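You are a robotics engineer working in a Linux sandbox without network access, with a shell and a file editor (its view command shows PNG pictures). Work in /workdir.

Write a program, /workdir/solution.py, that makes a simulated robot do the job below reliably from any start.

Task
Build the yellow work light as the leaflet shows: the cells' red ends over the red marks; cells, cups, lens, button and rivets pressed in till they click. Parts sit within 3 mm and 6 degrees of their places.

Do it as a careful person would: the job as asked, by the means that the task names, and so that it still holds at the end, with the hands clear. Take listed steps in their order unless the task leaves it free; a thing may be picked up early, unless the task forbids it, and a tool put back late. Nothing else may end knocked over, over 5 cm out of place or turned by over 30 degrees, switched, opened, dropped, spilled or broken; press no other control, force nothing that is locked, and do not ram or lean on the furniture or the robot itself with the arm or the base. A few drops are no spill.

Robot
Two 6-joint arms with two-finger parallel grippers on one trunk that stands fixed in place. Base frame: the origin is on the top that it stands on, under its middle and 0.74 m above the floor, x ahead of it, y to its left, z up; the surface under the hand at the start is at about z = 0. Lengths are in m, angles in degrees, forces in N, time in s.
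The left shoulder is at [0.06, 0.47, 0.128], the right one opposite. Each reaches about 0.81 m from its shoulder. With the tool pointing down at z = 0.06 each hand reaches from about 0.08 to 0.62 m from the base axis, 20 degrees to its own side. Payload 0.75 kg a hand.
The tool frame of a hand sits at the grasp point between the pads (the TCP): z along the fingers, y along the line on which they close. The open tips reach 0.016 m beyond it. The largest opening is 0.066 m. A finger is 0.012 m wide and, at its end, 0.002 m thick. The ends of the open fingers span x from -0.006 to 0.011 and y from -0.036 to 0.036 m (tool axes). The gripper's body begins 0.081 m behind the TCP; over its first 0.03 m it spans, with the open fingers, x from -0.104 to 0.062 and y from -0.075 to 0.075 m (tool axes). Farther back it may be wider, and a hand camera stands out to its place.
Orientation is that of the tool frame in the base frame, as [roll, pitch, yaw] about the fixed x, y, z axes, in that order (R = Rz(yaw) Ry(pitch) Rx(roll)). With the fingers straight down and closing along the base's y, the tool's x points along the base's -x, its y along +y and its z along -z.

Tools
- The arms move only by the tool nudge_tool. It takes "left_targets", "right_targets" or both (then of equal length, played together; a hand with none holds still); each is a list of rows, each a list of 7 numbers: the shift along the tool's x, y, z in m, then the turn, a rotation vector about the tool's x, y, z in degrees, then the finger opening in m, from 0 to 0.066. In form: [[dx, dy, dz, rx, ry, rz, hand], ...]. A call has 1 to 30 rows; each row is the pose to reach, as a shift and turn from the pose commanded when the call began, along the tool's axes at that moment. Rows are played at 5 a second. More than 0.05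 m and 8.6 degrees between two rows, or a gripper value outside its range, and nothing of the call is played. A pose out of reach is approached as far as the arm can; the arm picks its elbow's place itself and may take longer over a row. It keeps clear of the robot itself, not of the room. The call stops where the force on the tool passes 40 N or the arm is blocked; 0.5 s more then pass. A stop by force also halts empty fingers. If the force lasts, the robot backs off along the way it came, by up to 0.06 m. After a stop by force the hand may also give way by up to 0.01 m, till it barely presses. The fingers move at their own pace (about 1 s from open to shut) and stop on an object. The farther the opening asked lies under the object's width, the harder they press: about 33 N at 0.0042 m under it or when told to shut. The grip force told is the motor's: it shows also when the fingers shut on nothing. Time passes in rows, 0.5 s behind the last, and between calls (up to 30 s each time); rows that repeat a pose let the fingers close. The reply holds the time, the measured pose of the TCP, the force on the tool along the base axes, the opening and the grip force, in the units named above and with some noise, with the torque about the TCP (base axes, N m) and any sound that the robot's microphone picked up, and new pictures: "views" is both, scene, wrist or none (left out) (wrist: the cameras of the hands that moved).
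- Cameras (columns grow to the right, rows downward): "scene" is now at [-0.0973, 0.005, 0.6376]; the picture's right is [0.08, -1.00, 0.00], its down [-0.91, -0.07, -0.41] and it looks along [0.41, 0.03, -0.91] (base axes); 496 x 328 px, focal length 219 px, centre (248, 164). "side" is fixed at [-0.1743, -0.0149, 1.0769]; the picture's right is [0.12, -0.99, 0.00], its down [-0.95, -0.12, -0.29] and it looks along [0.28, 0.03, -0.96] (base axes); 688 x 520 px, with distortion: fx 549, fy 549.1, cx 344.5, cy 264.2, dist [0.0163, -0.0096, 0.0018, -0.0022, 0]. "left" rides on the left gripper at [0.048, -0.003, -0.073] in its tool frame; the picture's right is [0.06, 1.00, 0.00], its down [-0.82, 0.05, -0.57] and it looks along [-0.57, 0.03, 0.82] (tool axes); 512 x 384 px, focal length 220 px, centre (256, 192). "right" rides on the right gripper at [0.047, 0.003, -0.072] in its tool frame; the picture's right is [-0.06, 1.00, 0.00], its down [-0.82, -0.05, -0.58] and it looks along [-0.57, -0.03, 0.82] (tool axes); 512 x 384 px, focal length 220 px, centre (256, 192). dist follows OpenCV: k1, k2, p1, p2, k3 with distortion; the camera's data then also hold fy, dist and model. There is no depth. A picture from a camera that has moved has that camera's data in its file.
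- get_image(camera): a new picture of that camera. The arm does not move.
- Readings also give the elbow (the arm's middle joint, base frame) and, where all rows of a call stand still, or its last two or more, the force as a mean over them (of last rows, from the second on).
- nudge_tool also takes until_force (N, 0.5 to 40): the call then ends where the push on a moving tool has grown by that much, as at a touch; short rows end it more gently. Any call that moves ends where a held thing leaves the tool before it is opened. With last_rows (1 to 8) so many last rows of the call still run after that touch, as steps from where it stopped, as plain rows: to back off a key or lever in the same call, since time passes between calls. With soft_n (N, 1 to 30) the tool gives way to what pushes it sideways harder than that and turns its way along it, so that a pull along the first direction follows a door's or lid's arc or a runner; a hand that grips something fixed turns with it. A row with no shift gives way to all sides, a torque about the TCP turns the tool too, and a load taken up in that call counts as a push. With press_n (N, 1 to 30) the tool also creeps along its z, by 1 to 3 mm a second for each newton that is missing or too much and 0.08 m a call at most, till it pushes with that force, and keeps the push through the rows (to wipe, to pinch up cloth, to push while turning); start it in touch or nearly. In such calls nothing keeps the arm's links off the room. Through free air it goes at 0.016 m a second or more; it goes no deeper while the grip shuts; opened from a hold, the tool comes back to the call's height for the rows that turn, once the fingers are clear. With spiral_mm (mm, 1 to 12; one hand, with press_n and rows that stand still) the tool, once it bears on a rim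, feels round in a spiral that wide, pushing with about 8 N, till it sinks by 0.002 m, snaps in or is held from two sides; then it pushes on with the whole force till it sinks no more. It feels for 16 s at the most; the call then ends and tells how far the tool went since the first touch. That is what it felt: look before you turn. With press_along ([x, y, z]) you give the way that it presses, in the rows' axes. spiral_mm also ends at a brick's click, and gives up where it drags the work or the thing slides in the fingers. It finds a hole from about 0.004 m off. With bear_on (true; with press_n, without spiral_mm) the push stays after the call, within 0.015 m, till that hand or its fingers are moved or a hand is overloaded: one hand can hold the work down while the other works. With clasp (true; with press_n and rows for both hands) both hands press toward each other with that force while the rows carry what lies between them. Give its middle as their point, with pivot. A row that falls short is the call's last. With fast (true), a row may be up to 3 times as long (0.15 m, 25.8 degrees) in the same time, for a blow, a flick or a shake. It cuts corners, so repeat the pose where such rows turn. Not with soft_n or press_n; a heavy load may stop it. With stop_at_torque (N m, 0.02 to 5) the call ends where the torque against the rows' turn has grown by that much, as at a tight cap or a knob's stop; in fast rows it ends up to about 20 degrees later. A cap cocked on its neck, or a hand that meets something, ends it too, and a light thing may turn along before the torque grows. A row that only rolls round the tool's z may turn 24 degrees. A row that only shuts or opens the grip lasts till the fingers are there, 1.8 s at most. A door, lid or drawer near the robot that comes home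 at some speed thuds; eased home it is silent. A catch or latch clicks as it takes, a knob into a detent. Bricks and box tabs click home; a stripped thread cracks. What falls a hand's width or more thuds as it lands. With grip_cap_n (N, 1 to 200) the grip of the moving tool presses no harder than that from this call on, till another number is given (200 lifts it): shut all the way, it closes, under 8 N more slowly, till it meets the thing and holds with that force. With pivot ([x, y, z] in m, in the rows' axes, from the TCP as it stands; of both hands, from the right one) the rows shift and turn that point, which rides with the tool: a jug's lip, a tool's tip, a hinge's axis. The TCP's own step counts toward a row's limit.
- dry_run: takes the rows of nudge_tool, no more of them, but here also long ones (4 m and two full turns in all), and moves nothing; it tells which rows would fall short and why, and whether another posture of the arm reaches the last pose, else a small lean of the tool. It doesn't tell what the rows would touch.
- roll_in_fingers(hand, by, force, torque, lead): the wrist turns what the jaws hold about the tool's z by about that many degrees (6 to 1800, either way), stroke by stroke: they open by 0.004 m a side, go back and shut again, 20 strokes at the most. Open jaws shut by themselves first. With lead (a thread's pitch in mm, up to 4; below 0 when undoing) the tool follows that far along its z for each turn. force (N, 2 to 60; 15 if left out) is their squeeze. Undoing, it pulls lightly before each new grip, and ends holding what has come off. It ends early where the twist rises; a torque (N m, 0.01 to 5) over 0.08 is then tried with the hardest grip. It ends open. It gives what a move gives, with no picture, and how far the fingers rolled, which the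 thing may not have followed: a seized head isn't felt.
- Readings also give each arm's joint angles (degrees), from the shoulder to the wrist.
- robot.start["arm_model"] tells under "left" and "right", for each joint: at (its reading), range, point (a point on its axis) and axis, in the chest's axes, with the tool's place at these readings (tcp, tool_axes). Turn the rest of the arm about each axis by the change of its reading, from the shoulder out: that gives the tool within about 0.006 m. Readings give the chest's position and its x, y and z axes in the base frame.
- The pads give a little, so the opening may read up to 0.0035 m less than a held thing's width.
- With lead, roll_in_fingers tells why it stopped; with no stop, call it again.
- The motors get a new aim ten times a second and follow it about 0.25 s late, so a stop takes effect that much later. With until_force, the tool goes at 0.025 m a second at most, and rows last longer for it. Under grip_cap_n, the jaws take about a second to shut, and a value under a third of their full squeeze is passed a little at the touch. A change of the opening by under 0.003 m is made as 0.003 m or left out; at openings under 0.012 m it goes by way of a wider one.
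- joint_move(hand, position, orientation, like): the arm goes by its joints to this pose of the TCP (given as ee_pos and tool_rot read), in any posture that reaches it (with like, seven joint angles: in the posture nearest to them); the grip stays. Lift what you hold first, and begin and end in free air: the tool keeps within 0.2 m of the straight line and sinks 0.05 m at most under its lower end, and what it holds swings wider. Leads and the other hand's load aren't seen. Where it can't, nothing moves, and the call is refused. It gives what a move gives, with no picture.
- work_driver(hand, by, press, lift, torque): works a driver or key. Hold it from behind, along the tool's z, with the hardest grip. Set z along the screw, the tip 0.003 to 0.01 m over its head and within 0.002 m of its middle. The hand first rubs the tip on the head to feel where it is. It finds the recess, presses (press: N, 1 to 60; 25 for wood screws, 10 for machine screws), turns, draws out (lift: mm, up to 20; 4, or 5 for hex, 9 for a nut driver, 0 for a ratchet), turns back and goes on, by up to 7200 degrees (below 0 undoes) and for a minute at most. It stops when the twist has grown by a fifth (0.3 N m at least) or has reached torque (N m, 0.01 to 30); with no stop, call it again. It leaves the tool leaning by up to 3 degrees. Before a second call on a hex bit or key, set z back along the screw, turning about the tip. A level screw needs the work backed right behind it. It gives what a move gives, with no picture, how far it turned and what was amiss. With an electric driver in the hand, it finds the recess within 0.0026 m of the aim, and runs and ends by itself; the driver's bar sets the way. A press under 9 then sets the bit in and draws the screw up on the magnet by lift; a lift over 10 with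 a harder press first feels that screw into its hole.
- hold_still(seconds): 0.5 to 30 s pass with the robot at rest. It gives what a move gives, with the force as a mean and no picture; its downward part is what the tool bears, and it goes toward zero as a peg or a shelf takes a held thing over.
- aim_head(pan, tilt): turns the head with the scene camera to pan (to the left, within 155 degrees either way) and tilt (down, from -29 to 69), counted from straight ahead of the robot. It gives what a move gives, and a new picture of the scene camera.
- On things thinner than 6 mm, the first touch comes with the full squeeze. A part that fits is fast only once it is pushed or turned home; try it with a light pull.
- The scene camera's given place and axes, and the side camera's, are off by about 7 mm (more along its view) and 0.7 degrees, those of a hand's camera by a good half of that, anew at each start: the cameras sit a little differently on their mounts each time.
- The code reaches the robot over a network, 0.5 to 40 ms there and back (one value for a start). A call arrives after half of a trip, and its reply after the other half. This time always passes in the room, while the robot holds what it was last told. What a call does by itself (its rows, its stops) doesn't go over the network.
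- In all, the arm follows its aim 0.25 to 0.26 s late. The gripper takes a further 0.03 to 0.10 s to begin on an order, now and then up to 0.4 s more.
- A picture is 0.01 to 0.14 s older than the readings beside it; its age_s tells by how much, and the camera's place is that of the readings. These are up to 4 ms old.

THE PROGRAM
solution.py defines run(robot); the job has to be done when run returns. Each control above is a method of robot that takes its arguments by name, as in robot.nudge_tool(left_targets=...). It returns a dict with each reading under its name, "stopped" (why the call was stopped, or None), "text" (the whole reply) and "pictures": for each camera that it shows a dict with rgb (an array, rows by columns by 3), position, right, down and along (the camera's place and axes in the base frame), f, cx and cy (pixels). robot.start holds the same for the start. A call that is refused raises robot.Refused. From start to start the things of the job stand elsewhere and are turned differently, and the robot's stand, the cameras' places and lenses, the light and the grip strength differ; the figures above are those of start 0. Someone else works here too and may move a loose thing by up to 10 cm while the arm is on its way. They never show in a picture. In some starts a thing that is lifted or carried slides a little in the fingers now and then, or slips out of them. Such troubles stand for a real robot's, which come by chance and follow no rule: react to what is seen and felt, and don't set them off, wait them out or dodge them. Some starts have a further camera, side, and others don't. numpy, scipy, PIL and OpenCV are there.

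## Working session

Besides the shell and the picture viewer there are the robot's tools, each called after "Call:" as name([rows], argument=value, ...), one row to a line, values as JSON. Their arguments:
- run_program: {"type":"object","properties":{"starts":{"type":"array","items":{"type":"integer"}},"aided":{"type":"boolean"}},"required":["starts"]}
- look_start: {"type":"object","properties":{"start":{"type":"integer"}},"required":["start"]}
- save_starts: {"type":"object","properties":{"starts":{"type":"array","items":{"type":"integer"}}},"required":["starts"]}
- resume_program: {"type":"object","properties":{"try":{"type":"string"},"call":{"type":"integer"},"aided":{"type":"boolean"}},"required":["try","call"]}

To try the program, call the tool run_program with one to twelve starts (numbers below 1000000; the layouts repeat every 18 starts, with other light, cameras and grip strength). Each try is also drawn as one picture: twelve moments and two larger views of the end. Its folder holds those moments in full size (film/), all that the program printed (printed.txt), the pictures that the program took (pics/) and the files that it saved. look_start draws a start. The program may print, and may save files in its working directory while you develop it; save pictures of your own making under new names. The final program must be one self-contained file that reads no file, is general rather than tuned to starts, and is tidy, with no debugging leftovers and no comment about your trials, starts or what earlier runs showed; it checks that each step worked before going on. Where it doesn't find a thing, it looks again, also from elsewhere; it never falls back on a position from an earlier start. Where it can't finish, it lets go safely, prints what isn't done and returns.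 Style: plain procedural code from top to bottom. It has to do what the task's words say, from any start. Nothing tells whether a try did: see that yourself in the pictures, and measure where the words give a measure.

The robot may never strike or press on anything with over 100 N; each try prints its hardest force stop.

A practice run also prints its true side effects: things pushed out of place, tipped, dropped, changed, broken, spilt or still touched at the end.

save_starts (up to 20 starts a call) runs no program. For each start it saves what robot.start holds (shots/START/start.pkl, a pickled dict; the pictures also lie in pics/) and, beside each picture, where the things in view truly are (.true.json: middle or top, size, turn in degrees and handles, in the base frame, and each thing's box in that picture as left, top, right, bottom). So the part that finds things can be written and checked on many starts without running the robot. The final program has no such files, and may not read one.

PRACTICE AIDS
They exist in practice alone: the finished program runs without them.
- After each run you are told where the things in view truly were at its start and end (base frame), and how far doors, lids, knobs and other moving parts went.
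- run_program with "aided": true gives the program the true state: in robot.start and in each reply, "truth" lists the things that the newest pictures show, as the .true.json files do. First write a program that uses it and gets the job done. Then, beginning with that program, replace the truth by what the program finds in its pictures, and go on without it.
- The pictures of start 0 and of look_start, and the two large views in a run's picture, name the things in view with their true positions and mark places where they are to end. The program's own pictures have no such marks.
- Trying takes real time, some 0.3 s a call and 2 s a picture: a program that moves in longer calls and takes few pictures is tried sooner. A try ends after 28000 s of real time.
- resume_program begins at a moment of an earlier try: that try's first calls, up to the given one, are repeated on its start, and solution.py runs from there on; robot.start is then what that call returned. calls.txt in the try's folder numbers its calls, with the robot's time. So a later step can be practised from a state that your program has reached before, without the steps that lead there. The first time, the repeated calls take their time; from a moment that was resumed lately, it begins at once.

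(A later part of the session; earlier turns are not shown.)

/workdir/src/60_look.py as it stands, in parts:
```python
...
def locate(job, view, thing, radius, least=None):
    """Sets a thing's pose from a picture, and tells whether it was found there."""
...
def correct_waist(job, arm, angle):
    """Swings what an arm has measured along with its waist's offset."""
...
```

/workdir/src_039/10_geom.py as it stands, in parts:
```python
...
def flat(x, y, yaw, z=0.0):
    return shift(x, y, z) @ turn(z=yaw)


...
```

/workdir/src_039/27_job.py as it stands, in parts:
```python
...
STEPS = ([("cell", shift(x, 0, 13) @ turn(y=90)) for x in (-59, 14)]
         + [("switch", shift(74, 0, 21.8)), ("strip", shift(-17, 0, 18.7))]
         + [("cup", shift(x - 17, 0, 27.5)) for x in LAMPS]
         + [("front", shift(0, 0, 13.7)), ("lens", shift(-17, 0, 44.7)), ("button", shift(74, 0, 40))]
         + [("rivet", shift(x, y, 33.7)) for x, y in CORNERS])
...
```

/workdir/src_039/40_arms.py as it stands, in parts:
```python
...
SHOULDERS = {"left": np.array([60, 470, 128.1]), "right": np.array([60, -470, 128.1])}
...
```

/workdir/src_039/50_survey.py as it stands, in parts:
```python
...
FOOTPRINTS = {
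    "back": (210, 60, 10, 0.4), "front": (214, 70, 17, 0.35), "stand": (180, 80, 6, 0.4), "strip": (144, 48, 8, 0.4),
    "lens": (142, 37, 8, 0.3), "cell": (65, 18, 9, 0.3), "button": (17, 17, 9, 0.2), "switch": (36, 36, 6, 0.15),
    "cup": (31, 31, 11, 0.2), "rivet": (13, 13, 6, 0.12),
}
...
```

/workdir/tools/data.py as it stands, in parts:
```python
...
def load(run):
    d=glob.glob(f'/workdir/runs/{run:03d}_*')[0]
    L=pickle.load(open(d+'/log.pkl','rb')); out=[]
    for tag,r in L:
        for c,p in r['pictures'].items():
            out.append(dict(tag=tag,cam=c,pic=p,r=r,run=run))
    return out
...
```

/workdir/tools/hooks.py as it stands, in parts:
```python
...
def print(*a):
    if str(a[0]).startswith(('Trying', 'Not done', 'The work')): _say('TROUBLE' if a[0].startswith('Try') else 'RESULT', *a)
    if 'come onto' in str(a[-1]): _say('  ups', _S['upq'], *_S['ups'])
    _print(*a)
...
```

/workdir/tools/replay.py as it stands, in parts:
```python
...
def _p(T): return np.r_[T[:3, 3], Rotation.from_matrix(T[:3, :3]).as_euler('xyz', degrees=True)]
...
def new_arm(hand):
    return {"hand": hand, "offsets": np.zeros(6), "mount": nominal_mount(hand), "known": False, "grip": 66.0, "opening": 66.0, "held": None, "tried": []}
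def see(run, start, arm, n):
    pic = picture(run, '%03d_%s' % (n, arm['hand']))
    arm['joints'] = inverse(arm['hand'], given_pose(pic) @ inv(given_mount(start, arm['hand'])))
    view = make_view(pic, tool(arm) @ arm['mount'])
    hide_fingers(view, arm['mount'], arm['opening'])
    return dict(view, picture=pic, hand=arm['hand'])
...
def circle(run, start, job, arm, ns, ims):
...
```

```bash
cd /workdir && cat src/25_parts.py src/27_job.py src/47_moves.py; cat tools/mk.sh tools/fault_flip.py; cat exp/r8113.py; cat tools/replay.py; cat exp/r7210b.py
```

```text
SIDES = (-1, 1)
CORNERS = [(96 * i, 19 * j) for i in SIDES for j in SIDES]
LAMPS = (-51, -17, 17, 51)
PLUS_SIGNS = np.array([(x, 18 * side, 3.2) for x in (-41.6, 31.2) for side in SIDES])


def back_solids():
    solids = [box(-105, 105, -28, 28, 0, 3.2, "yellow")]
    for side in SIDES:
        solids += [box(-105, 105, 25 * side, 28 * side, 0, 13.7, "yellow"),
                   box(102 * side, 105 * side, -28, 28, 0, 13.7, "yellow"),
                   box(64, 84, 11.5 * side, 18.5 * side, 3, 20.5, "yellow"),
                   cone(74, 15 * side, 20.5, 26.5, 2, 2, "yellow", False)]
        solids += [cone(x, 17 * side, 3, 24.5, 4, 4, "yellow") for x in (-83, 49)]
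        solids += [box(x - 2, x + 2, 9.3 * side, 12 * side, 3, 14, "yellow", False) for x in (-83, -35, -10, 38)]
    for x, y, _ in PLUS_SIGNS:
        solids += [box(x - a, x + a, y - b, y + b, 3, 3.24, "white", False) for a, b in ((4, 1), (1, 4))]
    for x, y in CORNERS:
        solids += [cone(x, y, 3, 42.3, 5.1, 5.1, "yellow"), cone(x, y, 42.3, 44.3, 5.1, 4.4, "yellow"), spot(x, y, 44.3, 3.1, "bore")]
    solids += [cone(x, 17, 24.5, 31.4, 2.5, 2.5, "yellow") for x in (-83, 49)]
    solids += [box(x, x + 21, -24.5, 24.5, 3.2, 3.22, "red") for x in (-47, 26)]
    solids += [box(x, x + 2.2, -7, 7, 3, 18, "red", False) for x in (-26, 47)]
    solids += [box(x, x + 3, -7, 7, 3, 18, "yellow", False) for x in (-95, -22)]
    return solids


def strip_solids():
    solids = [box(-72, 72, -24, 24, 8, 8.8, "white"), box(-56, 56, 19, 23, 8.8, 8.82, "blue")]
    solids += [spot(66 * side, 17, 8.8, 2.9, "black") for side in SIDES]
    for x in LAMPS:
        solids += [cone(x, 0, 8.8, 12.3, 5, 4, "white", False), spot(x, 0, 12.35, 2.5, "amber")]
    return solids


def stand_solids():
    solids = [box(-90, 90, -40, 40, 0, 6, "grey")]
    for side in SIDES:
        for x in (30, 70):
            solids += [cone(x, 21.3 * side, 6, 21, 7.3, 7.3, "grey"), spot(x, 21.3 * side, 21, 2.8, "hole")]
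        solids += [box(x - 1.5, x + 1.5, 22.5 * side, 25.5 * side, 6, 11, "grey", False) for x in (-80.5, -58, -30.5, -8)]
    return solids


SOLIDS = {
    "stand": stand_solids(),
    "back": back_solids(),
    "cell": [spot(0, 0, -32.32, 7.3, "mat"), cone(0, 0, -32.3, -31.7, 8.4, 9, "green"), cone(0, 0, -31.7, 20.3, 9, 9, "green"),
             cone(0, 0, 20.3, 31.7, 8.9, 8.9, "red"), cone(0, 0, 31.7, 32.3, 8.9, 8.3, "red")],
    "switch": [box(-14, 14, -20, 20, 0, 2, "board"), box(-8, 8, -8, 8, 2, 18, "black"), cone(0, 0, 18, 23.2, 3, 3, "white")]
    + [box(8 * side, 12.4 * side, -5, 5, 2, 4, "chrome", False) for side in SIDES],
    "strip": strip_solids(),
    "cup": [cone(0, 0, 0, 7, 7, 15, "mat", False), cone(0, 0, 7, 15.9, 15, 15, "mat", False), spot(0, 0, 16, 15, "chrome")],
    "front": [box(-105, 105, -28, 28, 0, 34, "black"), box(-86, 52, -16, 16, 34, 34.02, "hole"), spot(74, 0, 34, 8.5, "hole")]
    + [spot(x, y, 34, 2.8, "hole") for x, y in CORNERS],
    "lens": [box(-70.1, 70.1, -17.2, 17.2, 3, 10.6, "lens")],
    "raised lens": [box(-70.8, 70.8, -17.7, 17.7, 3, 11, "lens")],
    "button": [cone(0, 0, 0, 11, 7.2, 7.2, "orange"), cone(0, 0, 11, 16, 8, 8, "orange"), cone(0, 0, 16, 17, 8, 7, "orange")],
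    "rivet": [cone(0, 0, 0, 1.5, 0.8, 2.5, "white"), cone(0, 0, 1.5, 14, 2.5, 2.5, "white"),
              cone(0, 0, 14, 22.1, 6, 6, "white"), cone(0, 0, 22.1, 23, 6, 5.1, "white")],
    "upright rivet": [cone(0, 0, 14, 22, 6.1, 6.1, "black", False), cone(0, 0, 22, 23, 6.1, 5.7, "white")],
}
SMALL = ("switch", "cup", "button", "rivet", "upright rivet")
SHAPES = {form: shape(solids, 1.2 if form in SMALL else 2.5) for form, solids in SOLIDS.items()}


# How each part is gripped as it lies: its width, the height at which the pads bear, the height of
# the fingertips, the places along it, and the step between the ways round.
GRIPS = {kind: dict(zip(("width", "contact", "low", "alongs", "spin"), grip)) for kind, grip in {
    "back": (56, 10, 4, (0, -20, 20, -40, 40), 180),
    "cell": (18, 9, 3, (0, -6, 6, -12, 12), 180),
    "switch": (16, 14, 9, (0,), 90),
    "strip": (48, 8, 2, (0, -18, 18, -36, 36), 180),
    "cup": (30, 13, 7.5, (0,), 15),
    "front": (56, 27, 19, (0, -20, 20, -40, 40), 180),
    "lens": (36, 8.5, 5.8, (-38, -26, -12, 0, 20), 180),
    "button": (16, 14, 10.5, (0,), 15),
    "rivet": (12.2, 6.1, 1.8, (0,), 180),
}.items()}

# How each part goes in. The heights over its seat: where it first meets its guides, where it is
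# surely between them, where it may be let go, and down to which the fingers take it. Then the
# step between equal ways round, and whether it clicks.
FITS = {kind: dict(zip(("entry", "guided", "snug", "release", "spin", "clicks"), fit)) for kind, fit in {
    "cell": (14.3, 9, 1.5, 0, 360, True),
    "switch": (3.7, 1.8, 1.8, 0, 180, False),
    "strip": (6.5, 2, 2, 0, 360, False),
    "cup": (3.5, 2, 2, 0, 15, True),
    "front": (30.6, 2.5, 2.5, 0, 360, False),
    "lens": (3, 2, 2, 0, 180, True),
    "button": (8, 5, 5, 0, 15, True),
    "rivet": (14, 8, 8, 4, 15, True),
}.items()}

# The leaflet's steps, with each part's seat in the axes of the light's back.
STEPS = ([("cell", shift(x, 0, 13) @ turn(y=90)) for x in (-59, 14)]
         + [("switch", shift(74, 0, 21.8)), ("strip", shift(-17, 0, 18.7))]
         + [("cup", shift(x - 17, 0, 27.5)) for x in LAMPS]
         + [("front", shift(0, 0, 13.7)), ("lens", shift(-17, 0, 44.7)), ("button", shift(74, 0, 40))]
         + [("rivet", shift(x, y, 33.7)) for x, y in CORNERS])


class Trouble(Exception):
    """A step did not go as it should."""


def lying(kind):
    """A part's pose as it lies on the table, from level axes under the place where it is gripped."""
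    return {"cell": shift(z=9) @ turn(y=90), "rivet": shift(18.5, 0, 6.1) @ turn(y=-90)}.get(kind, np.eye(4))


def footing(thing):
    return thing["pose"] @ inv(lying(thing["kind"]))


# ---------------------------------------------------------------------------------------------
# Moving the hands
# ---------------------------------------------------------------------------------------------

def raised(pose, height):
    return shift(z=height) @ pose


def home(arm):
    return shift(290, 1.06 * SHOULDERS[arm["hand"]][1], 260) @ turn(y=180)


def moving_points(arm):
    points = hand_points(max(arm["opening"], arm["grip"]))
    return np.vstack([points, apply(arm["hold"], skin(arm["held"]["kind"]))]) if arm["held"] else points


def free_move(job, arm, aims):
    """Plays rows through free air."""
    check_hold(arm)
    reply = play(job, arm, aims)
    if reply["stopped"]:
        raise Trouble(reply["stopped"])
    check_hold(arm)
    arm["adrift"] |= bool(np.any(abs(arm["aim"] - arm["joints"] - lead(arm["joints"], 0)) > SLACK + 0.9))


def within_reach(arm, pose):
    """Draws a pose toward the shoulder as far as it takes to keep the elbow bent."""
    inward = unit((SHOULDERS[arm["hand"]] - apply(pose, (0, 0, -WRIST_TO_TCP))) * (1, 1, 0))
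    for _ in range(30):
        if joints_for(arm, pose)[2] > LOWEST[2] + 1:
            break
        pose = shift(*3 * inward) @ pose
    return pose


def route(arm, start, goal, points, level, bow):
    """Poses across the table, swung about the shoulder and bowed aside, with the lowest point above `level`."""
    ends = [within_reach(arm, raised(pose, max(0, level - apply(pose, points)[:, 2].min()))) for pose in (start, goal)]
    first, last = (joints_for(arm, pose) for pose in ends)
    lows = [apply(pose, points)[:, 2].min() for pose in ends]
    count = int(max((np.linalg.norm(goal[:3, 3] - start[:3, 3]) + np.linalg.norm(bow)) / 18, abs(last - first).max() / 10)) + 3
    poses = []
    for part in np.linspace(0, 1, count):
        pose = forward(arm["hand"], first + (last - first) * part + arm["offsets"])
        lift = np.interp(part, (0, 1), lows) - apply(pose, points)[:, 2].min()
        poses.append(within_reach(arm, shift(*np.multiply(bow, np.sin(np.pi * part)), lift) @ pose))
    return poses


def find_route(job, arm, start, goal, margin):
    """The lowest clear way to above the goal, as joint angles, or None."""
    points, around = moving_points(arm), []
    for solid, into, doubt in obstacles(job, arm["held"]):
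        ends = min(clearance([(solid, into, doubt)], apply(raised(pose, 100), points), margin + 2) for pose in (start, goal))
        around.append((solid, into, doubt - (margin + 2 - ends)))
    bows = [(0, 0)] + [(size * np.cos(a), size * np.sin(a)) for size in (50, 110) for a in np.arange(4) * np.pi / 2]
    for bow in bows:
        for level in (16, 30, 45, 60, 75, 100, 150) if bow == (0, 0) else (75, 130):
            poses = route(arm, start, raised(goal, 10), points, max(level, margin), bow)
            way = [joints_for(arm, pose) for pose in poses]
            if all(in_range(q, -2) for q in way) and abs(np.diff(way, axis=0)).max() < 40 and clearance(
                    around, np.vstack([apply(pose, points) for pose in poses[1:-1]]), margin) >= margin:
                return way
    return None


def find_way(job, arm, goal, margin):
    """A clear way from where the arm is to above the goal, if need be by way of its home, or None."""
    way = find_route(job, arm, tool(arm), goal, margin)
    if way is None:
        legs = [find_route(job, arm, *ends, margin) for ends in ((tool(arm), home(arm)), (home(arm), goal))]
        return None if None in legs else legs[0] + legs[1]
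    return way


def travel(job, arm, goal, margin=14, easing=0.4):
    """Goes up, across, and straight down to the goal."""
    if arm["adrift"]:
        rise(job, arm, 15)
        reset_aim(job, arm)
    way = find_way(job, arm, goal, margin)
    if way is None:
        raise Trouble("no clear way")
    across = [q + lead(q, -DOWNWARD) for q in way]
    top = forward(arm["hand"], way[-1] + arm["offsets"])[2, 3] - goal[2, 3]
    down = [q + lead(q, DOWNWARD) for q in plumb_line(arm, goal, top)[::-1]]
    arm.update(bias=np.zeros(6), sides=DOWNWARD)
    free_move(job, arm, glide(arm["hand"], [arm["aim"], across[0]], 0.8) + glide(arm["hand"], across, 0.7)
              + glide(arm["hand"], across[-1:] + down, easing))


def plumb_line(arm, pose, height):
    """The joint angles along the way from a pose straight up."""
    return [joints_for(arm, within_reach(arm, raised(pose, z))) for z in np.linspace(0, height, int(height / 10) + 2)]


def aim_at(arm, q):
    """The aims that bring the joints to these angles, going on as they last came down."""
    return q + lead(q, arm["sides"]) + arm["bias"]


def run_up(job, arm, goal):
    """Backs every joint off and brings it slowly onto a pose in free air, learning how far short it stays."""
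    end, above = plumb_line(arm, goal, 7)
    arm["sides"] = np.sign(end - above + RUN_UP / 5)
    run, aim = end - above + arm["sides"] * abs(RUN_UP), aim_at(arm, end)
    back = end - run + lead(end, -arm["sides"]) + arm["bias"]
    free_move(job, arm, [back] * 2 + [aim - run * part for part in (1, 0.72, 0.46, 0.25, 0.1, 0.02, 0)])
    arm["bias"] = np.clip(arm["bias"] + 0.7 * (end - arm["joints"]), -1.5, 1.5)


def align(job, arm, goal, point, tolerance):
    """Comes onto a pose again and again, till a point of the tool is right over its place."""
    for attempt in range(6):
        miss = apply(tool(arm), point) - apply(goal, point)
        twist = np.linalg.norm(step_between(goal, tool(arm))[3:])
        if max(np.linalg.norm(miss[:2]), abs(miss[2]) / 4, twist * 1.4) < tolerance + 0.08 * attempt ** 2:
            return
        run_up(job, arm, goal)
    raise Trouble("the arm does not come onto its pose")


def height_over(arm, goal):
    return tool(arm)[2, 3] - goal[2, 3]


def sink(job, arm, goal):
    """Goes straight down to the goal in short steps, for as long as the tool follows."""
    lag, clicks = 0.0, job["clicks"]
    while height_over(arm, goal) > 0.8:
        before = height_over(arm, goal)
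        level = max(before - 6, 0) - lag
        start, end = arm["aim"], aim_at(arm, joints_for(arm, within_reach(arm, raised(goal, level))))
        reply = play(job, arm, [start + (end - start) * part for part in (0.4, 0.72, 0.92, 1)])
        lag = np.clip(0.7 * (height_over(arm, goal) - level), -1, 1.5)
        if reply["stopped"] or job["clicks"] > clicks or before - height_over(arm, goal) < 0.8:
            break


def ease_off(job, arm):
    """Takes the push off what the tool bears on."""
    play(job, arm, [(arm["aim"] + aim_at(arm, arm["joints"])) / 2, arm["joints"] + lead(arm["joints"], 0)])


def rise(job, arm, height):
    """Goes straight up from where the tool is, each joint first taking up its slack."""
    line = plumb_line(arm, tool(arm), max(height, 5))
    line = [q + lead(q, np.clip((line[1] - line[0]) / 0.2, -1, 1)) for q in line]
    free_move(job, arm, line[:1] + glide(arm["hand"], line, 0.8, 0.5))


def set_grip(job, arm, opening):
    arm["grip"] = float(np.clip(opening, 0, 66))
    play(job, arm, [arm["aim"]] * 2)


def holding(arm):
    return abs(arm["opening"] + 1.5 - arm["width"]) < 4.5


def check_hold(arm):
    if arm["held"] and not holding(arm):
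        raise Trouble("the %s is not in the fingers" % arm["held"]["kind"])


def park(job, arm):
    if np.linalg.norm(tool(arm)[:3, 3] - home(arm)[:3, 3]) > 40:
        travel(job, arm, home(arm), easing=0.8)


def clear_hands(job):
    for arm in job["arms"].values():
        park(job, arm)
    return True
#!/bin/bash
# mk.sh [stop step] [resume checkpoint]; mk.sh final
cd /workdir
if [ "$1" = final ]; then cat src/[0-9]*.py > solution.py; else
(cat src/[0-9]*.py tools/hooks.py; echo "_STOP, _RESUME = ${1:-99}, '$2'") > solution.py; fi
python3 -c "import ast;ast.parse(open('solution.py').read())" && wc -l solution.py
_rng = np.random.default_rng(1)
def _flip_test(job, kind, seat):
    if any(a['held'] for a in job['arms'].values()) or _S.get('flipped') is seat: return
    _S['flipped'] = seat
    back = job['back']; good = back['pose']
    back.update(pose=good @ flat(*_rng.uniform(-25, 25, 2), 180 * _rng.integers(0, 2) + _rng.uniform(-8, 8)), sure=False)
    given = step_between(good, back['pose'])[[0, 1, 5]]
    try: regain_light(job)
    except Trouble as t: _say('FLIP trouble', t)
    off = step_between(good, back['pose'])
    _say('FLIP', kind, 'given', given, 'off', off)
    if np.linalg.norm(off) > 10: back.update(pose=good, sure=True)
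    job['light lost'] = False
_wrap('fit_part', None, _flip_test)
exec(open('/workdir/tools/replay.py').read())
run, start = '039_start8113', 8113
import glob
ns = lambda h, a, b: [n for n in sorted(int(f.split('/')[-1][:3]) for f in glob.glob('/workdir/runs/%s/pics/*_%s.png' % (run, h))) if a <= n <= b]
print(ns('left', 1, 200), ns('right', 1, 200))
"""Offline replay of a run's hand pictures through the calibration code."""
import glob, json, pickle, sys, cv2, numpy as np, os
SRC = os.environ.get('SRC', 'src')
exec(''.join(open(f).read() for f in sorted(glob.glob('/workdir/%s/[0-9]*.py' % SRC))))
np.set_printoptions(precision=1, suppress=True, linewidth=200)
def _p(T): return np.r_[T[:3, 3], Rotation.from_matrix(T[:3, :3]).as_euler('xyz', degrees=True)]
def picture(run, name):
    d = json.load(open('/workdir/runs/%s/pics/%s.json' % (run, name)))
    d['rgb'] = cv2.imread('/workdir/runs/%s/pics/%s.png' % (run, name))[..., ::-1].copy()
    return d
def given_mount(start, hand):
    s = pickle.load(open('/workdir/shots/%d/start.pkl' % start, 'rb'))
    return inv(read_pose(s, hand)) @ given_pose(s['pictures'][hand])
def new_arm(hand):
    return {"hand": hand, "offsets": np.zeros(6), "mount": nominal_mount(hand), "known": False, "grip": 66.0, "opening": 66.0, "held": None, "tried": []}
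def see(run, start, arm, n):
    pic = picture(run, '%03d_%s' % (n, arm['hand']))
    arm['joints'] = inverse(arm['hand'], given_pose(pic) @ inv(given_mount(start, arm['hand'])))
    view = make_view(pic, tool(arm) @ arm['mount'])
    hide_fingers(view, arm['mount'], arm['opening'])
    return dict(view, picture=pic, hand=arm['hand'])
def draw(view, solid, pose):
    im = np.ascontiguousarray(view['picture']['rgb'][..., ::-1])
    for p in project(view, apply(inv(view['pose']) @ pose, outline(view, solid, pose)['edges'][:, :3])): cv2.circle(im, tuple(int(round(c)) for c in p), 1, (255, 0, 255), -1)
    return im
def circle(run, start, job, arm, ns, ims):
    back, before, other = job["back"], job["back"]["pose"], other_arm(job, arm)
    view = see(run, start, arm, ns[0])
    arm["mount"] = arm["first mount"] = fit_mount(view["picture"], nominal_mount(arm["hand"]), arm["opening"])
    print('mount', step_between(nominal_mount(arm['hand']), arm['mount']))
    view = see(run, start, arm, ns[1])
    pose, sighting = sight_back(job, arm, view, 66, (-8, -4, 0, 4, 8), (-12, 0, 12))
    if pose is not None and not back["sure"]:
        back["pose"] = right_way_round(view, pose)
        pose, sighting = sight_back(job, arm, view, 4, (0,), (0,))
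    ims.append(draw(view, SHAPES['back'], pose))
    prior, sightings = (before, 0.6) if back["sure"] else (pose, 100), [sighting]
    back["pose"], waist, agreeing = solve_arm(arm, other, sightings, *prior)
    print(ns[1], 'seen', _p(pose), 'agree', agreeing, 'waist %.1f' % waist, arm['offsets'], _p(back['pose'])[[0, 1, 5]])
    for n in ns[2:]:
        view = see(run, start, arm, n)
        pose, sighting = sight_back(job, arm, view, 30, (-3, 0, 3), (0,))
        ims.append(draw(view, SHAPES['back'], back['pose'] if pose is None else pose))
        if pose is None: print(n, 'none'); continue
        sightings.append(sighting)
        back["pose"], waist, agreeing = solve_arm(arm, other, sightings, *prior)
        print(n, 'seen', _p(pose), 'agree', agreeing, 'waist %.1f' % waist, arm['offsets'], _p(back['pose'])[[0, 1, 5]])
    return waist if agreeing >= 3 and len(sightings) >= 4 else None
def sheet(ims, per=4, size=(384, 288)):
    ims = [cv2.resize(im, size, interpolation=cv2.INTER_AREA) for im in ims]
    while len(ims) % per: ims.append(0 * ims[0])
    cv2.imwrite('/workdir/v/a.png', np.vstack([np.hstack(ims[i:i + per]) for i in range(0, len(ims), per)]))
exec(open('/workdir/tools/replay.py').read())
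run, start = '034_start7210', 7210
arms = {h: new_arm(h) for h in SHOULDERS}
back = {'kind': 'back', 'pose': flat(335, -45, -90), 'sure': False}
job = {'arms': arms, 'back': back, 'things': [back], 'leaflet': flat(560, 0, 0), 'bias': np.zeros(3)}
circle(run, start, job, arms['right'], [12, 13, 17, 20, 22, 25, 29, 31], [])
back.update(pose=flat(238, -36, 195), sure=False)
for n, r in ((179, 28), (181, 50), (184, 28)):
    v = see(run, start, arms['right'], n); print(n, locate(job, v, back, r), _p(back['pose']))
for flip in (0, 180):
    back['pose'] = right_way_round(v, back['pose'] @ turn(z=flip)); locate(job, v, back, 10); print(_p(back['pose']))
back['pose'] = back['pose'] @ turn(z=180); locate(job, v, back, 10); print('wrong way', _p(back['pose']))
for p in (back['pose'], back['pose'] @ turn(z=180)): print(sample(v["features"], project(v, apply(inv(v["pose"]) @ p, PLUS_SIGNS)))[:, 0])
```

```bash
cd /workdir && cat src/50_survey.py; ls tools; cat tools/hooks.py
```

```text
# ---------------------------------------------------------------------------------------------
# Searching the whole table
# ---------------------------------------------------------------------------------------------

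GLANCES = ((0, 66), (20, 60), (-20, 60), (45, 62), (-45, 62), (0, 52))
CELL, MAP_HEIGHT = 2.0, 8.0
MAP = np.stack(np.meshgrid(np.arange(-90, 690, CELL), np.arange(-640, 660, CELL), [MAP_HEIGHT], indexing="ij"), -1)[:, :, 0]

# What to look for, from large to small: length, width, the height at which it shows, and the
# least match that counts.
FOOTPRINTS = {
    "back": (210, 60, 10, 0.4), "front": (214, 70, 17, 0.35), "stand": (180, 80, 6, 0.4), "strip": (144, 48, 8, 0.4),
    "lens": (142, 37, 8, 0.3), "cell": (65, 18, 9, 0.3), "button": (17, 17, 9, 0.2), "switch": (36, 36, 6, 0.15),
    "cup": (31, 31, 11, 0.2), "rivet": (13, 13, 6, 0.12),
}


def hide(view, points):
    """Leaves out of a picture what lies within the outline of these points."""
    local = apply(inv(view["pose"]), points)
    if local[:, 2].min() > 20:
        cv2.fillConvexPoly(view["open"], cv2.convexHull(np.int32(np.clip(project(view, local), -5000, 5000))), 0)


def table_maps(view):
    """The table as seen from straight above: where it is in sight, and how much each spot looks like each thing."""
    local = apply(inv(view["pose"]), MAP)
    pixels = project(view, local)
    sight = np.float32((local[..., 2] > 50) & (local[..., 2] < 5.5 * view["f"]) & (sample(view["open"], pixels) > 0.99))
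    features = sample(view["features"], pixels)
    covered = sight * ramp(features[..., 1], 0.05, 0.12)
    for spread in (0.09, 0.05):
        mat = sight * np.exp(-((features / np.float32([4 * spread, spread, spread])) ** 2).sum(axis=2))
        features -= cv2.blur(features * mat[..., None], (51, 51)) / (cv2.blur(mat, (51, 51))[..., None] + 0.01)
    bright, warm, green = features.transpose(2, 0, 1)
    coloured = np.maximum(ramp(warm, 0.35, 0.6), ramp(abs(green), 0.08, 0.18))
    other = np.maximum(np.maximum(ramp(warm, 0.025, 0.09), ramp(abs(bright - 0.05), 0.15, 0.4)), coloured)
    plain = other * (1 - coloured)
    square = np.ones((11, 11))
    speck = ramp(cv2.morphologyEx(bright, cv2.MORPH_TOPHAT, square), 0.03, 0.3)
    seen = np.zeros_like(sight)
    bare = cv2.findNonZero(cv2.morphologyEx(np.uint8(sight * (other < 0.5)), cv2.MORPH_OPEN, square))
    if bare is not None:
        cv2.fillConvexPoly(seen, cv2.convexHull(bare), 1)
    seen = cv2.erode(seen, np.ones((5, 5))) * sight
    maps = {
        "leaflet": covered, "mat": sight - covered,
        "back": ramp(warm, 0.4, 0.7),
        "front": ramp(-bright, 0.35, 0.6),
        "stand": plain * ramp(-bright, -0.2, -0.05) * ramp(bright, -0.7, -0.5),
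        "strip": plain * ramp(bright + warm, -0.1, 0.7),
        "lens": plain * ramp(bright, -0.1, 0.02),
        "cell": np.maximum(ramp(green, 0.08, 0.2) * ramp(bright, -0.7, -0.5), ramp(warm, 0.4, 0.7) * ramp(-green, 0.05, 0.15)),
        "button": ramp(warm, 0.35, 1.0),
        "switch": np.maximum(ramp(green, 0.05, 0.15), ramp(-bright, 0.3, 0.6)),
        "cup": plain * ramp(cv2.morphologyEx(bright, cv2.MORPH_GRADIENT, square), 0.1, 0.5),
        "rivet": (1 - coloured) * ramp(warm, 0.0, 0.08) * speck * ramp(bright, -0.05, 0.15),
    }
    return seen, {kind: np.float32(image) for kind, image in maps.items()}


def patch(along, across, length, width):
    """Which spots lie on a footprint: a round one if it is as long as wide."""
    if length == width:
        return np.float32(np.hypot(along, across) <= length / 2)
    return np.float32((abs(along) <= length / 2) & (abs(across) <= width / 2))


def best_match(images, kernels):
    """The best place on the map for one kernel to each image; the kernels are keyed by their heading."""
    best = (-np.inf, None, None)
    for yaw, pair in kernels.items():
        scores = sum(cv2.filter2D(image, -1, kernel, borderType=cv2.BORDER_CONSTANT) for image, kernel in zip(images, pair))
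        if scores.max() > best[0]:
            best = (scores.max(), MAP.reshape(-1, 3)[scores.argmax()], yaw)
    return best


def kernel_axes(size, yaw):
    x, y = np.meshgrid(*[np.arange(-(size // 4), size // 4 + 1) * CELL] * 2, indexing="ij")
    return x * np.cos(yaw * RAD) + y * np.sin(yaw * RAD), y * np.cos(yaw * RAD) - x * np.sin(yaw * RAD)


def on_level(view, point, height):
    """The point of that height which the camera sees in line with this one."""
    eye = view["pose"][:3, 3]
    return eye + (point - eye) * (height - eye[2]) / (point[2] - eye[2])


def find_leaflet(view):
    """The middle of the leaflet's foot, with x pointing away from the robot."""
    _, maps = table_maps(view)
    kernels = {}
    for yaw in np.arange(-15, 15.1, 1.5):
        along, across = kernel_axes(500, yaw)
        foot, behind = patch(along - 6, across, 12, 420), patch(along - 70, across, 116, 400)
        before, beside = patch(along + 6, across, 12, 420), patch(along - 6, abs(across) - 226, 12, 26)
        kernels[yaw] = (foot / foot.sum(), 0.7 * before / before.sum() + 0.3 * beside / beside.sum() - behind / behind.sum())
    score, point, yaw = best_match((maps["leaflet"], maps["mat"]), kernels)
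    return flat(*on_level(view, point, 0)[:2], yaw) if score > 1.35 else None


def find_things(seen, maps, view, wanted, refuted=(), stands=()):
    """The kinds and rough places of up to so many things of each kind, except where they proved not to be."""
    free, stand, found = seen.copy(), np.zeros_like(seen), []
    for known in stands:
        stand = patch(*apply(inv(known["pose"]), MAP).transpose(2, 0, 1)[:2], 192, 92)
    for kind, point in refuted:
        maps[kind] *= np.linalg.norm(MAP[..., :2] - point, axis=2) > 22
    for kind, (length, width, height, least) in FOOTPRINTS.items():
        kernels = {}
        for yaw in range(0, 180, 6) if length > width else (0,):
            along, across = kernel_axes(length + 40, yaw)
            inside = patch(along, across, length, width)
            ring = patch(along, across, length + 20, width + 20) - patch(along, across, length + 4, width + 4)
            kernels[yaw] = (inside / inside.sum(), -0.7 * ring / ring.sum())
        for _ in range(wanted.get(kind, 0)):
            usable = free if kind in ("cell", "button", "switch", "rivet") else free * (1 - stand)
            score, point, yaw = best_match((maps[kind] * usable, np.maximum(maps[kind] * usable, 0.4 * (1 - seen))), kernels)
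            if score < least:
                break
            found.append({"kind": kind, "pose": flat(*on_level(view, point, height)[:2], yaw) @ lying(kind), "sure": False})
            along, across, _ = apply(inv(flat(*point[:2], yaw)), MAP).transpose(2, 0, 1)
            cover = patch(along, across, length + 12, width + 12)
            if kind in ("back", "front"):
                beyond = patch(along, across, length + 70, width + 12) * cv2.dilate(np.float32(maps[kind] > 0.5), np.ones((5, 5)))
                cover = np.maximum(cover, beyond)
            stand, free = (cover, free) if kind == "stand" else (stand, free * (1 - cover))
    return found


def cube(middle, *half):
    return middle + np.array([(i, j, k) for i in SIDES for j in SIDES for k in SIDES]) * half


def hide_room(job, view):
    """Leaves out of a picture the leaflet, the wall and the robot."""
    hide(view, apply(job["leaflet"], [(x, 214 * side, z) for x, z in ((-3, 0), (150, 270), (195, 0)) for side in SIDES]))
    for y in range(-750, 750, 150):
        hide(view, apply(job["leaflet"], cube((290, y + 75, 0), 105, 76, 0)))
    hide(view, np.vstack([cube((0, 0, 5), 55, 55, 5), cube((-150, 0, 400), 25, 25, 1)]))
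    for hand, arm in job["arms"].items():
        shoulder, wrist, a = SHOULDERS[hand], apply(tool(arm), (0, 0, -WRIST_TO_TCP)), np.arange(0, 360, 30) * RAD
        foot = [np.c_[shoulder[0] + 108 * np.cos(a), shoulder[1] + 108 * np.sin(a), z + 0 * a] for z in (0, 20)]
        hide(view, np.vstack(foot + [cube(shoulder, 35), cube(shoulder - (120, 0, 90), 45)]))
        hide(view, np.vstack([cube(shoulder, 30), cube(arm["elbow"], 30)]))
        hide(view, np.vstack([cube(wrist, 40), cube(arm["elbow"], 40)]))
        hide(view, apply(tool(arm), cube((-20, 0, -90), 85, 80, 110)))


def take_stock(job, view):
    """Takes from a picture anew all the things that have not been made sure of."""
    hide_room(job, view)
    for thing in job["things"]:
        if thing["sure"] and thing["kind"] != "stand":
            hide(view, apply(thing["pose"], corners(shape_of(thing), 8)))
    seen, maps = table_maps(view)
    seen *= MAP[..., 1] > right_edge(job)
    job["things"] = [thing for thing in job["things"] if thing["sure"]
                     or not seen.flat[np.linalg.norm(MAP - thing["pose"][:3, 3], axis=2).argmin()]]
    wanted = {kind: count - len(things_of(job, kind)) for kind, count in job["left"].items()}
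    job["things"] += find_things(seen, maps, view, wanted, job["refuted"], things_of(job, "stand"))


def things_of(job, kind):
    return [thing for thing in job["things"] if thing["kind"] == kind]


def scene_view(job, pan, tilt):
    picture = call(job, "aim_head", pan=pan, tilt=tilt)["pictures"]["scene"]
    return make_view(picture, shift(*job["bias"]) @ given_pose(picture))


def glimpse(job, kind, otherwise):
    """The rough pose at which the head's camera sees a thing of this kind, if it sees one."""
    clear_hands(job)
    view = scene_view(job, *GLANCES[0])
    hide_room(job, view)
    found = find_things(*table_maps(view), view, {kind: 1})
    return found[0]["pose"] if found else otherwise


def survey(job, kind):
    """Looks the table over with the head's camera, turning it till a thing of this kind is known."""
    clear_hands(job)
    for pan, tilt in GLANCES:
        take_stock(job, scene_view(job, pan, tilt))
        if things_of(job, kind):
            return
ba_back.py
base.py
cups.py
data.py
dev.py
ed.py
fault_flip.py
held.py
holds.py
holdset.py
hooks.py
kin.py
mk.sh
mock.py
mont.py
pfit.py
replay.py
sheet.py
snap.py
tr.sh
tri.sh
truth.py
unused.py
zoom.py


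# ===== development hooks (not part of the final program) =====
import pickle as _pk, time as _time, copy as _copy, os as _os, traceback as _tb
np.set_printoptions(precision=1, suppress=True, linewidth=220)
_S = {'calls': 0, 't': 0, 'truth': None, 'job': None, 'snaps': []}
_OUT = []
def _say(*a):
    line = '%3d %5.0f ' % (_S['calls'], _S['t']) + ' '.join(str(x) for x in a)
    _OUT.append(line)
    with open('trace.txt', 'a') as f: f.write(line + '\n')
class _Robot:
    def __init__(self, r): self._r = r; self.start = r.start; self.Refused = r.Refused
    def __getattr__(self, n):
        def call(**k):
            r = getattr(self._r, n)(**k)
            if n != 'dry_run': _S['calls'] += 1
            if n == 'nudge_tool' and not r['stopped'] and r['time'] - _S['t'] < 0.2 * len(k.get('left_targets') or k.get('right_targets')) + 0.4:
                _say('   SHORT', len(k.get('left_targets') or k.get('right_targets')), '%.1f' % (r['time'] - _S['t']), [x for x in r if not x.startswith(('left_', 'right_'))], [l[:300] for l in r['text'].split('\n') if not l.startswith(('time', 'left_', 'right_', 'chest', 'head', 'truth'))])
            _S['t'] = r.get('time', _S['t'])
            if r.get('truth'): _S['truth'] = r['truth']
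            extra = [l for l in r['text'].split('\n') if not l.startswith(('time', 'left', 'right', 'chest', 'head', 'stops so', 'truth'))]
            if extra and n != 'dry_run': _say('   TEXT', ' | '.join(extra)[:260])
            _S['last'] = r
            return r
        return call
def wrap(a): return (a + 180) % 360 - 180
def _p(T): return np.r_[T[:3, 3], Rotation.from_matrix(T[:3, :3]).as_euler('xyz', degrees=True)]
def _state(job): return _pk.dumps({k: ({h: {a: b for a, b in arm.items() if a != 'optics'} for h, arm in v.items()} if k == 'arms' else v) for k, v in job.items() if k != 'robot'})
def _wrap(name, after=None, before=None):
    if name not in globals(): return
    f = globals()[name]
    def g(*a, **k):
        b = before(*a, **k) if before else None
        t = _time.process_time(); r = f(*a, **k); _S['dt'] = _time.process_time() - t
        if after: after(r, b, *a, **k)
        return r
    globals()[name] = g
def _true(name):
    T = _S['truth'] or []
    T = T['things'] if isinstance(T, dict) else T
    return [t for t in T if name in t['name']]
_NAMES = {'back': 'light back', 'front': 'light front'}
def _rel():
    b = _true('light back')
    if not b: return ''
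    B = flat(b[0]['centre'][0] * 1000, b[0]['centre'][1] * 1000, b[0]['yaw']); out = []
    for t in _true(''):
        c = apply(inv(B), np.array(t['centre']) * 1000)
        if abs(c[0]) < 110 and abs(c[1]) < 32 and t is not b[0]: out.append('%s%s y%d t%d' % (t['name'].split()[-1], c, wrap(t['yaw'] - b[0]['yaw']), t['tilt']))
    return 'back %s %s | ' % (b[0]['centre'], b[0]['yaw']) + '; '.join(out[-5:])
def _look(r, b, job, arm):
    _S['snaps'].append((_S['calls'], arm['hand'], _state(job), {k: v for k, v in r['picture'].items() if k != 'rgb'}, _S['truth']))
_wrap('look', _look)
_wrap('best_fit', lambda r, b, job, view, thing, radius: _say('  fit', thing['kind'], 'r%d' % radius, 's%.2f n%.0f' % (r['score'], r['count']), 'step', step_between(thing['pose'], r['pose']), 'at', _p(r['pose'] @ inv(lying(thing['kind'])))[[0, 1, 2, 5]], '%.1fs' % _S['dt']))
_wrap('find_hold', lambda r, b, job, arm, view: _say('  hold', b is not arm['hold'], 'step', step_between(inv(b), inv(arm['hold'])) * -1, 'open %.1f' % arm['opening']), lambda job, arm, view: arm['hold'])
_wrap('track_light', lambda r, b, job, view: _say('  track', step_between(b, job['back']['pose'])), lambda job, view: job['back']['pose'])
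_wrap('solve_arm', lambda r, b, arm, o, s, *a: _say('  solve', arm['hand'], len(s), 'agree %d waist %.1f' % (r[2], r[1]), 'off', arm['offsets'], 'mount', step_between(arm['first mount'], arm['mount']), 'back', _p(r[0])[[0, 1, 5]], '%.1fs' % _S['dt']))
_wrap('sight_back', lambda r, b, *a: r[0] is None and _say('  sight_back failed'))
_wrap('sight_seat', lambda r, b, job, arm, goal, seat: _say('  sight', step_between(goal, tool(arm))[:2].round(), 'doubt %.2f' % doubt_at(seat, job['back']['certainty']), 'foreseen %.2f' % doubt_at(seat, foresee(job, arm, tool(arm)))))
def _plan(r, b, job, thing, pose, targets, *a):
    r = r or {'cost': np.inf}
    if pose is thing['pose']: _say(' plan', thing['kind'], 'cost %.1f' % r['cost'], *((r['arm']['hand'], 'open', r['opening'], 'tool', _p(pose @ r['grasp']), '->', _p(r['target'] @ r['grasp'])) if 'arm' in r else ()), '%.1fs' % _S['dt'])
_wrap('plan', _plan)
_wrap('choose_site', lambda r, b, job: _say(' site', _p(r[0])[[0, 1, 5]], [(round(g), t['kind'], t['sure']) for g, t in r[1]]))
_wrap('take_stock', lambda r, b, job, view: _say(' stock', 'leaf', _p(job['leaflet'])[[0, 1, 5]], ' '.join('%s(%.0f,%.0f)' % (t['kind'], *footing(t)[:2, 3]) for t in job['things']), '%.1fs' % _S['dt']))
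def _miss(arm, goal, point=TIP[:3, 3]): return np.r_[apply(tool(arm), point) - apply(goal, point), goal[:3, :3] @ step_between(goal, tool(arm))[3:]]
_wrap('align', lambda r, b, job, arm, goal, point, tol: _say('  align', _S['calls'] - b[0], 'from', b[1], 'to', _miss(arm, goal, point), 'trim', np.round(arm['bias'] * 100).astype(int)), lambda job, arm, goal, point, tol: (_S['calls'], _miss(arm, goal, point)))
def _run_up(r, b, job, arm, goal):
    _S['ups'] = (_S.get('ups', []) + [str(_miss(arm, goal)) + str(np.round(joints_for(arm, goal) - arm['joints'], 2))])[-6:]
    _S['upq'] = joints_for(arm, goal)
_wrap('run_up', _run_up)
def _sink_before(job, arm, goal): _S['sink'] = (goal, [])
def _sink_after(r, b, job, arm, goal): _say('  sink', ' '.join(_S['sink'][1]), 'miss', _miss(arm, goal)); _S['sink'] = None
_wrap('sink', _sink_after, _sink_before)
_wrap('play', lambda r, b, job, arm, *a, **k: _S.get('sink') and _S['sink'][1].append('%.1f,%.1f,%.1f/%.0f' % (*_miss(arm, _S['sink'][0])[:3], arm['force'][2])))
_wrap('reset_aim', lambda r, b, job, arm: _say('  reset', arm['hand'], np.round((arm['aim'] - arm['joints']) * 100).astype(int)))
_wrap('set_grip', lambda r, b, job, arm, o: o == 0 and _say('  grip %.1f' % arm['opening'], _S['last'][arm['hand'] + '_grasp_force']))
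def _press_before(job, arm, *a): _S['sink'] = (tool(arm), [])
def _press_after(r, b, job, arm, *a): _say('  press', ' '.join(_S['sink'][1])); _S['sink'] = None
_wrap('press', _press_after, _press_before)
_wrap('add_to_light', lambda r, b, job, thing, seat: _say('DONE', thing['kind'], 'by hand', _p(inv(job['back']['pose']) @ thing['pose'])[:3] - seat[:3, 3], _rel()))
_wrap('feel', lambda r, b, job, arm: _say('  feel moved', _miss(arm, b), 'F', arm['force']), lambda job, arm: tool(arm))
_print = print
def print(*a):
    if str(a[0]).startswith(('Trying', 'Not done', 'The work')): _say('TROUBLE' if a[0].startswith('Try') else 'RESULT', *a)
    if 'come onto' in str(a[-1]): _say('  ups', _S['upq'], *_S['ups'])
    _print(*a)
_wrap('tamp', None, lambda job, thing: _say(' tamp', _rel()))
_wrap('held_level', lambda r, b, *a: _say('  level', r))
_wrap('correct_depth', lambda r, b, arm, early: early > 0 and _say('  depth %.1f' % early))
_wrap('inspect', lambda r, b, job, arm, thing: _say(' inspect', thing['kind'], r))
def _checkpoint(job, kind, seat):
    n = [i for i, s in enumerate(STEPS) if s[1] is seat][0]; _S['job'] = job
    _say('STEP', n, kind)
    _pk.dump((n, _S['calls'], _state(job)), open('ck_%03d.pkl' % _S['calls'], 'wb'))
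    if n >= _STOP: raise SystemExit
_wrap('fit_part', None, _checkpoint)
_run = run
def run(robot):
    R = _Robot(robot)
    try:
        if _RESUME:
            n, _S['calls'], st = _pk.load(open(_RESUME, 'rb')); job = _pk.loads(st); job['robot'] = R
            job.setdefault('daring', 0); job.setdefault('light lost', False); take_readings(job, robot.start)
            for arm in job['arms'].values(): arm['adrift'] = True
            build(job, STEPS[n:]); persist(job, 3, clear_hands)
        else:
            _run(R)
    except SystemExit:
        pass
    except Exception:
        _say('CRASH', _tb.format_exc()[-900:]); print(_OUT[-1])
    finally:
        _say('END', 'cpu %.0f' % _time.process_time()); print(_OUT[-1])
        _pk.dump(_S['snaps'], open('snaps.pkl', 'wb'))
```

```bash
cd /workdir && cat runs/039_start8113/printed.txt | head -40; python3 exp/r8113.py; python3 tools/sheet.py 039_start8113 262 280 4 384 12; cat tools/sheet.py | head -30
```

```text
Trying again: stopped in row 6 (left hand): the held thing left the tool; the commanded pose is now the measured one
Trying again: stopped in row 5 (right hand): the held thing left the tool; the commanded pose is now the measured one
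Trying again: the strip does not go in
Trying again: stopped in row 9 (right hand): the held thing left the tool; the commanded pose is now the measured one
Not done: strip, cup, cup, cup, cup, front, lens, button, rivet, rivet, rivet, rivet
[12, 13, 16, 18, 21, 23, 28, 30, 38, 40, 44, 53, 63, 65, 69, 77, 81, 92, 97, 111, 113, 122, 151, 155, 164, 168, 171, 183, 187, 190, 200] [126, 127, 133, 136, 139, 141, 143, 147]
5 pictures 262 278
"""sheet.py RUNDIR FROM TO [per] [width] [max]: the hand pictures of a run."""
import cv2, glob, sys, numpy as np
run, a, b = sys.argv[1], int(sys.argv[2]), int(sys.argv[3]); per, w, most = (list(map(int, sys.argv[4:])) + [6, 256, 42][len(sys.argv) - 4:])
num = lambda f: int(f.split('/')[-1].split('_')[0])
fs = [f for f in sorted(glob.glob('/workdir/runs/%s/pics/*_[lr]*.png' % run), key=num) if a <= num(f) <= b]
print(len(fs), 'pictures', num(fs[0]), num(fs[-1]))
ims = []
for f in fs[:most]:
    im = cv2.resize(cv2.imread(f), (w, w * 3 // 4), interpolation=cv2.INTER_AREA); cv2.putText(im, f.split('/')[-1][:-4], (3, 14), 0, 0.5, (0, 0, 255), 1); ims.append(im)
while len(ims) % per: ims.append(0 * ims[0])
cv2.imwrite('/workdir/v/a.png', np.vstack([np.hstack(ims[i:i + per]) for i in range(0, len(ims), per)]))
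```

View /workdir/v/a.png

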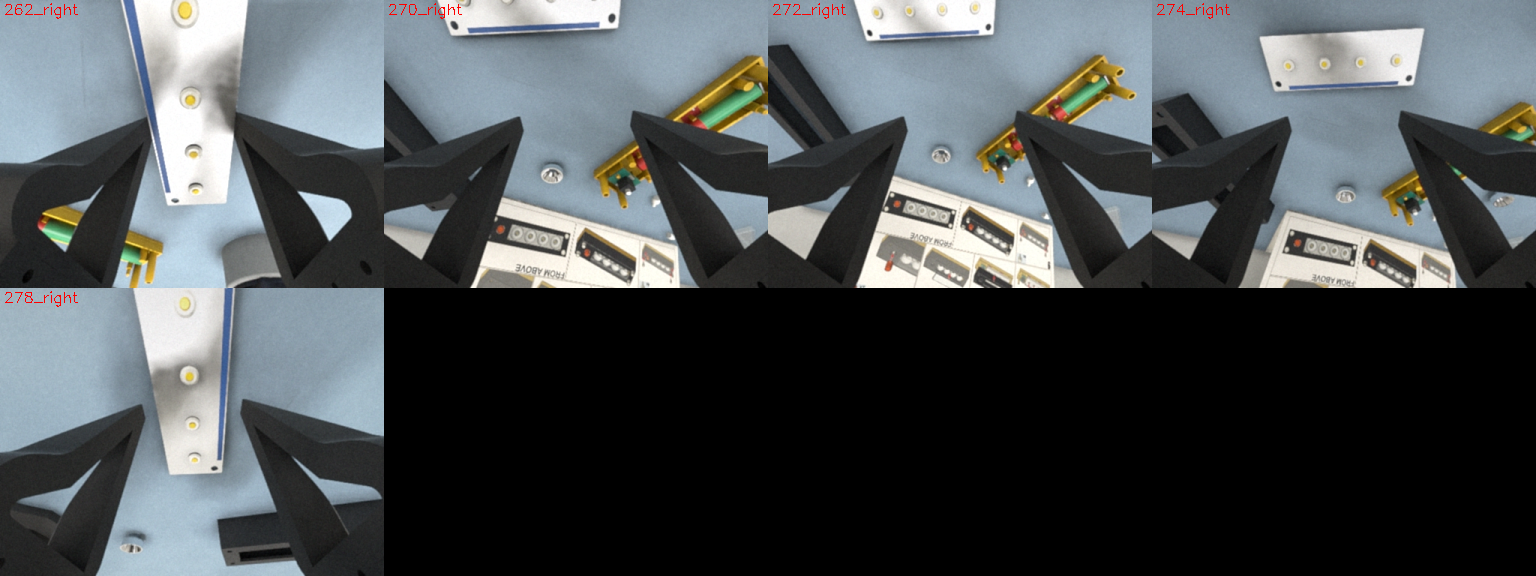

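```bash
cd /workdir && cat > exp/r8113.py <<'EOF'
exec(open('/workdir/tools/replay.py').read())
run, start = '039_start8113', 8113
import glob
t = json.load(open('/workdir/shots/8113/pics/000_scene.true.json')) if os.path.exists('/workdir/shots/8113/pics/000_scene.true.json') else None
T = t['things'] if isinstance(t, dict) else t
b = [x for x in T if 'back' in x['name']][0]; print(b['centre'], b['yaw'])
arms = {h: new_arm(h) for h in SHOULDERS}
back = {'kind': 'back', 'pose': flat(b['centre'][0] * 1000, b['centre'][1] * 1000, b['yaw']), 'sure': False}
job = {'arms': arms, 'back': back, 'things': [back], 'leaflet': flat(560, 0, 0), 'bias': np.zeros(3),
       'left': {kind: max(1, sum(kind == step[0] for step in STEPS)) for kind in FOOTPRINTS}}
circle(run, start, job, arms['left'], [12, 13, 16, 18, 21, 23, 28, 30], [])
back.update(pose=flat(240, 38, -15), sure=True)
print(locate(job, see(run, start, arms['left'], 122), back, 28), _p(back['pose']))
w = circle(run, start, job, arms['right'], [126, 127, 133, 136, 139, 141, 143, 147], [])
correct_waist.__globals__['shift_rough'] = lambda *a: None
p = back['pose']; correct_waist(job, arms['left'], w); back['pose'] = p
pickle.dump(job, open('/workdir/exp/j8113.pkl', 'wb'))
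EOF
ls shots/8113 shots/8113/pics; python3 exp/r8113.py; python3 tools/sheet.py 039_start8113 376 480 6 256 30
```

```text
shots/8113:
pics
start.pkl

shots/8113/pics:
000_left.json
000_left.png
000_left.true.json
000_right.json
000_right.png
000_right.true.json
000_scene.json
000_scene.png
000_scene.true.json
000_side.json
000_side.png
000_side.true.json
[0.142, 0.129, 0.022] -106.0
mount [-3.2 -2.2 -3.8 -0.1  0.3 -0.1]
13 seen [ 147.2  132.3    0.9    0.4    0.5 -111.4] agree 1 waist 0.0 [ 0.   0.1  0.1 -0.6 -0.3  0. ] [ 143.9  130.2 -111.3]
16 seen [ 140.4  130.1    0.    -0.1    1.6 -111.1] agree 2 waist 0.0 [-0.  -0.   0.2 -0.8 -0.3 -4.8] [ 141.4  129.8 -106.4]
18 seen [ 139.2  133.    -5.8   -2.5    2.6 -107.1] agree 2 waist 0.0 [-0.  -0.1  0.3 -0.8 -0.3 -4.7] [ 141.3  130.1 -106.5]
21 seen [ 140.8  130.3   -0.6    0.2    0.2 -106.5] agree 3 waist 0.0 [-0.   0.2 -0.1 -0.9 -0.2 -5.1] [ 141.1  128.1 -106. ]
23 seen [ 140.5  128.1    0.4   -0.     0.4 -106. ] agree 4 waist 0.0 [-0.   0.2 -0.1 -0.9 -0.2 -5.1] [ 141.   128.2 -106. ]
28 seen [ 141.1  128.2    0.3   -0.     0.  -106.1] agree 5 waist 0.0 [-0.   0.3 -0.2 -0.9 -0.2 -5.1] [ 141.  128. -106.]
30 seen [ 141.1  128.7   -0.2   -0.4    0.3 -106.1] agree 6 waist 0.0 [-0.   0.2 -0.2 -0.9 -0.2 -4.6] [ 140.8  128.1 -106.5]
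True [238.3  36.6  -0.2   0.    0.2 -15.2]
mount [-0.5 -1.2 -1.2  0.1  0.1 -0.2]
127 seen [242.3  38.2  -7.3   0.7  -1.5 -16.2] agree 1 waist -0.6 [-0.1 -0.4 -0.2  1.3  1.6  0.1] [233.3  34.6 -15.8]
133 seen [235.4  34.2  -0.4  -1.    0.3 -16.3] agree 2 waist -0.5 [-0.1 -0.9  0.8  1.2  0.5 -0.4] [234.8  35.  -15.6]
136 seen [233.8  34.8   0.3  -0.7  -1.1 -15.8] agree 2 waist -0.3 [-0.3 -0.8  0.6  1.4  0.4 -0.9] [236.3  35.8 -15.4]
139 seen [236.1  36.    1.1  -0.6  -0.9 -15.3] agree 3 waist 0.2 [-0.8 -0.4  0.2  1.7  0.2 -1.8] [239.9  37.6 -15.1]
141 seen [240.5  37.2  -0.6  -0.5  -0.3 -15.2] agree 4 waist 0.2 [-0.7 -0.4  0.2  1.7  0.1 -1.6] [239.9  38.1 -15.2]
143 seen [240.1  38.2  -0.8   0.2  -0.4 -15.4] agree 5 waist 0.2 [-0.8 -0.5  0.3  1.7  0.1 -1.7] [239.9  38.  -15.2]
147 seen [239.9  37.8   0.1   0.2  -0.2 -15.2] agree 6 waist 0.2 [-0.7 -0.5  0.3  1.7  0.1 -1.7] [239.6  37.8 -15.2]
21 pictures 376 479
```

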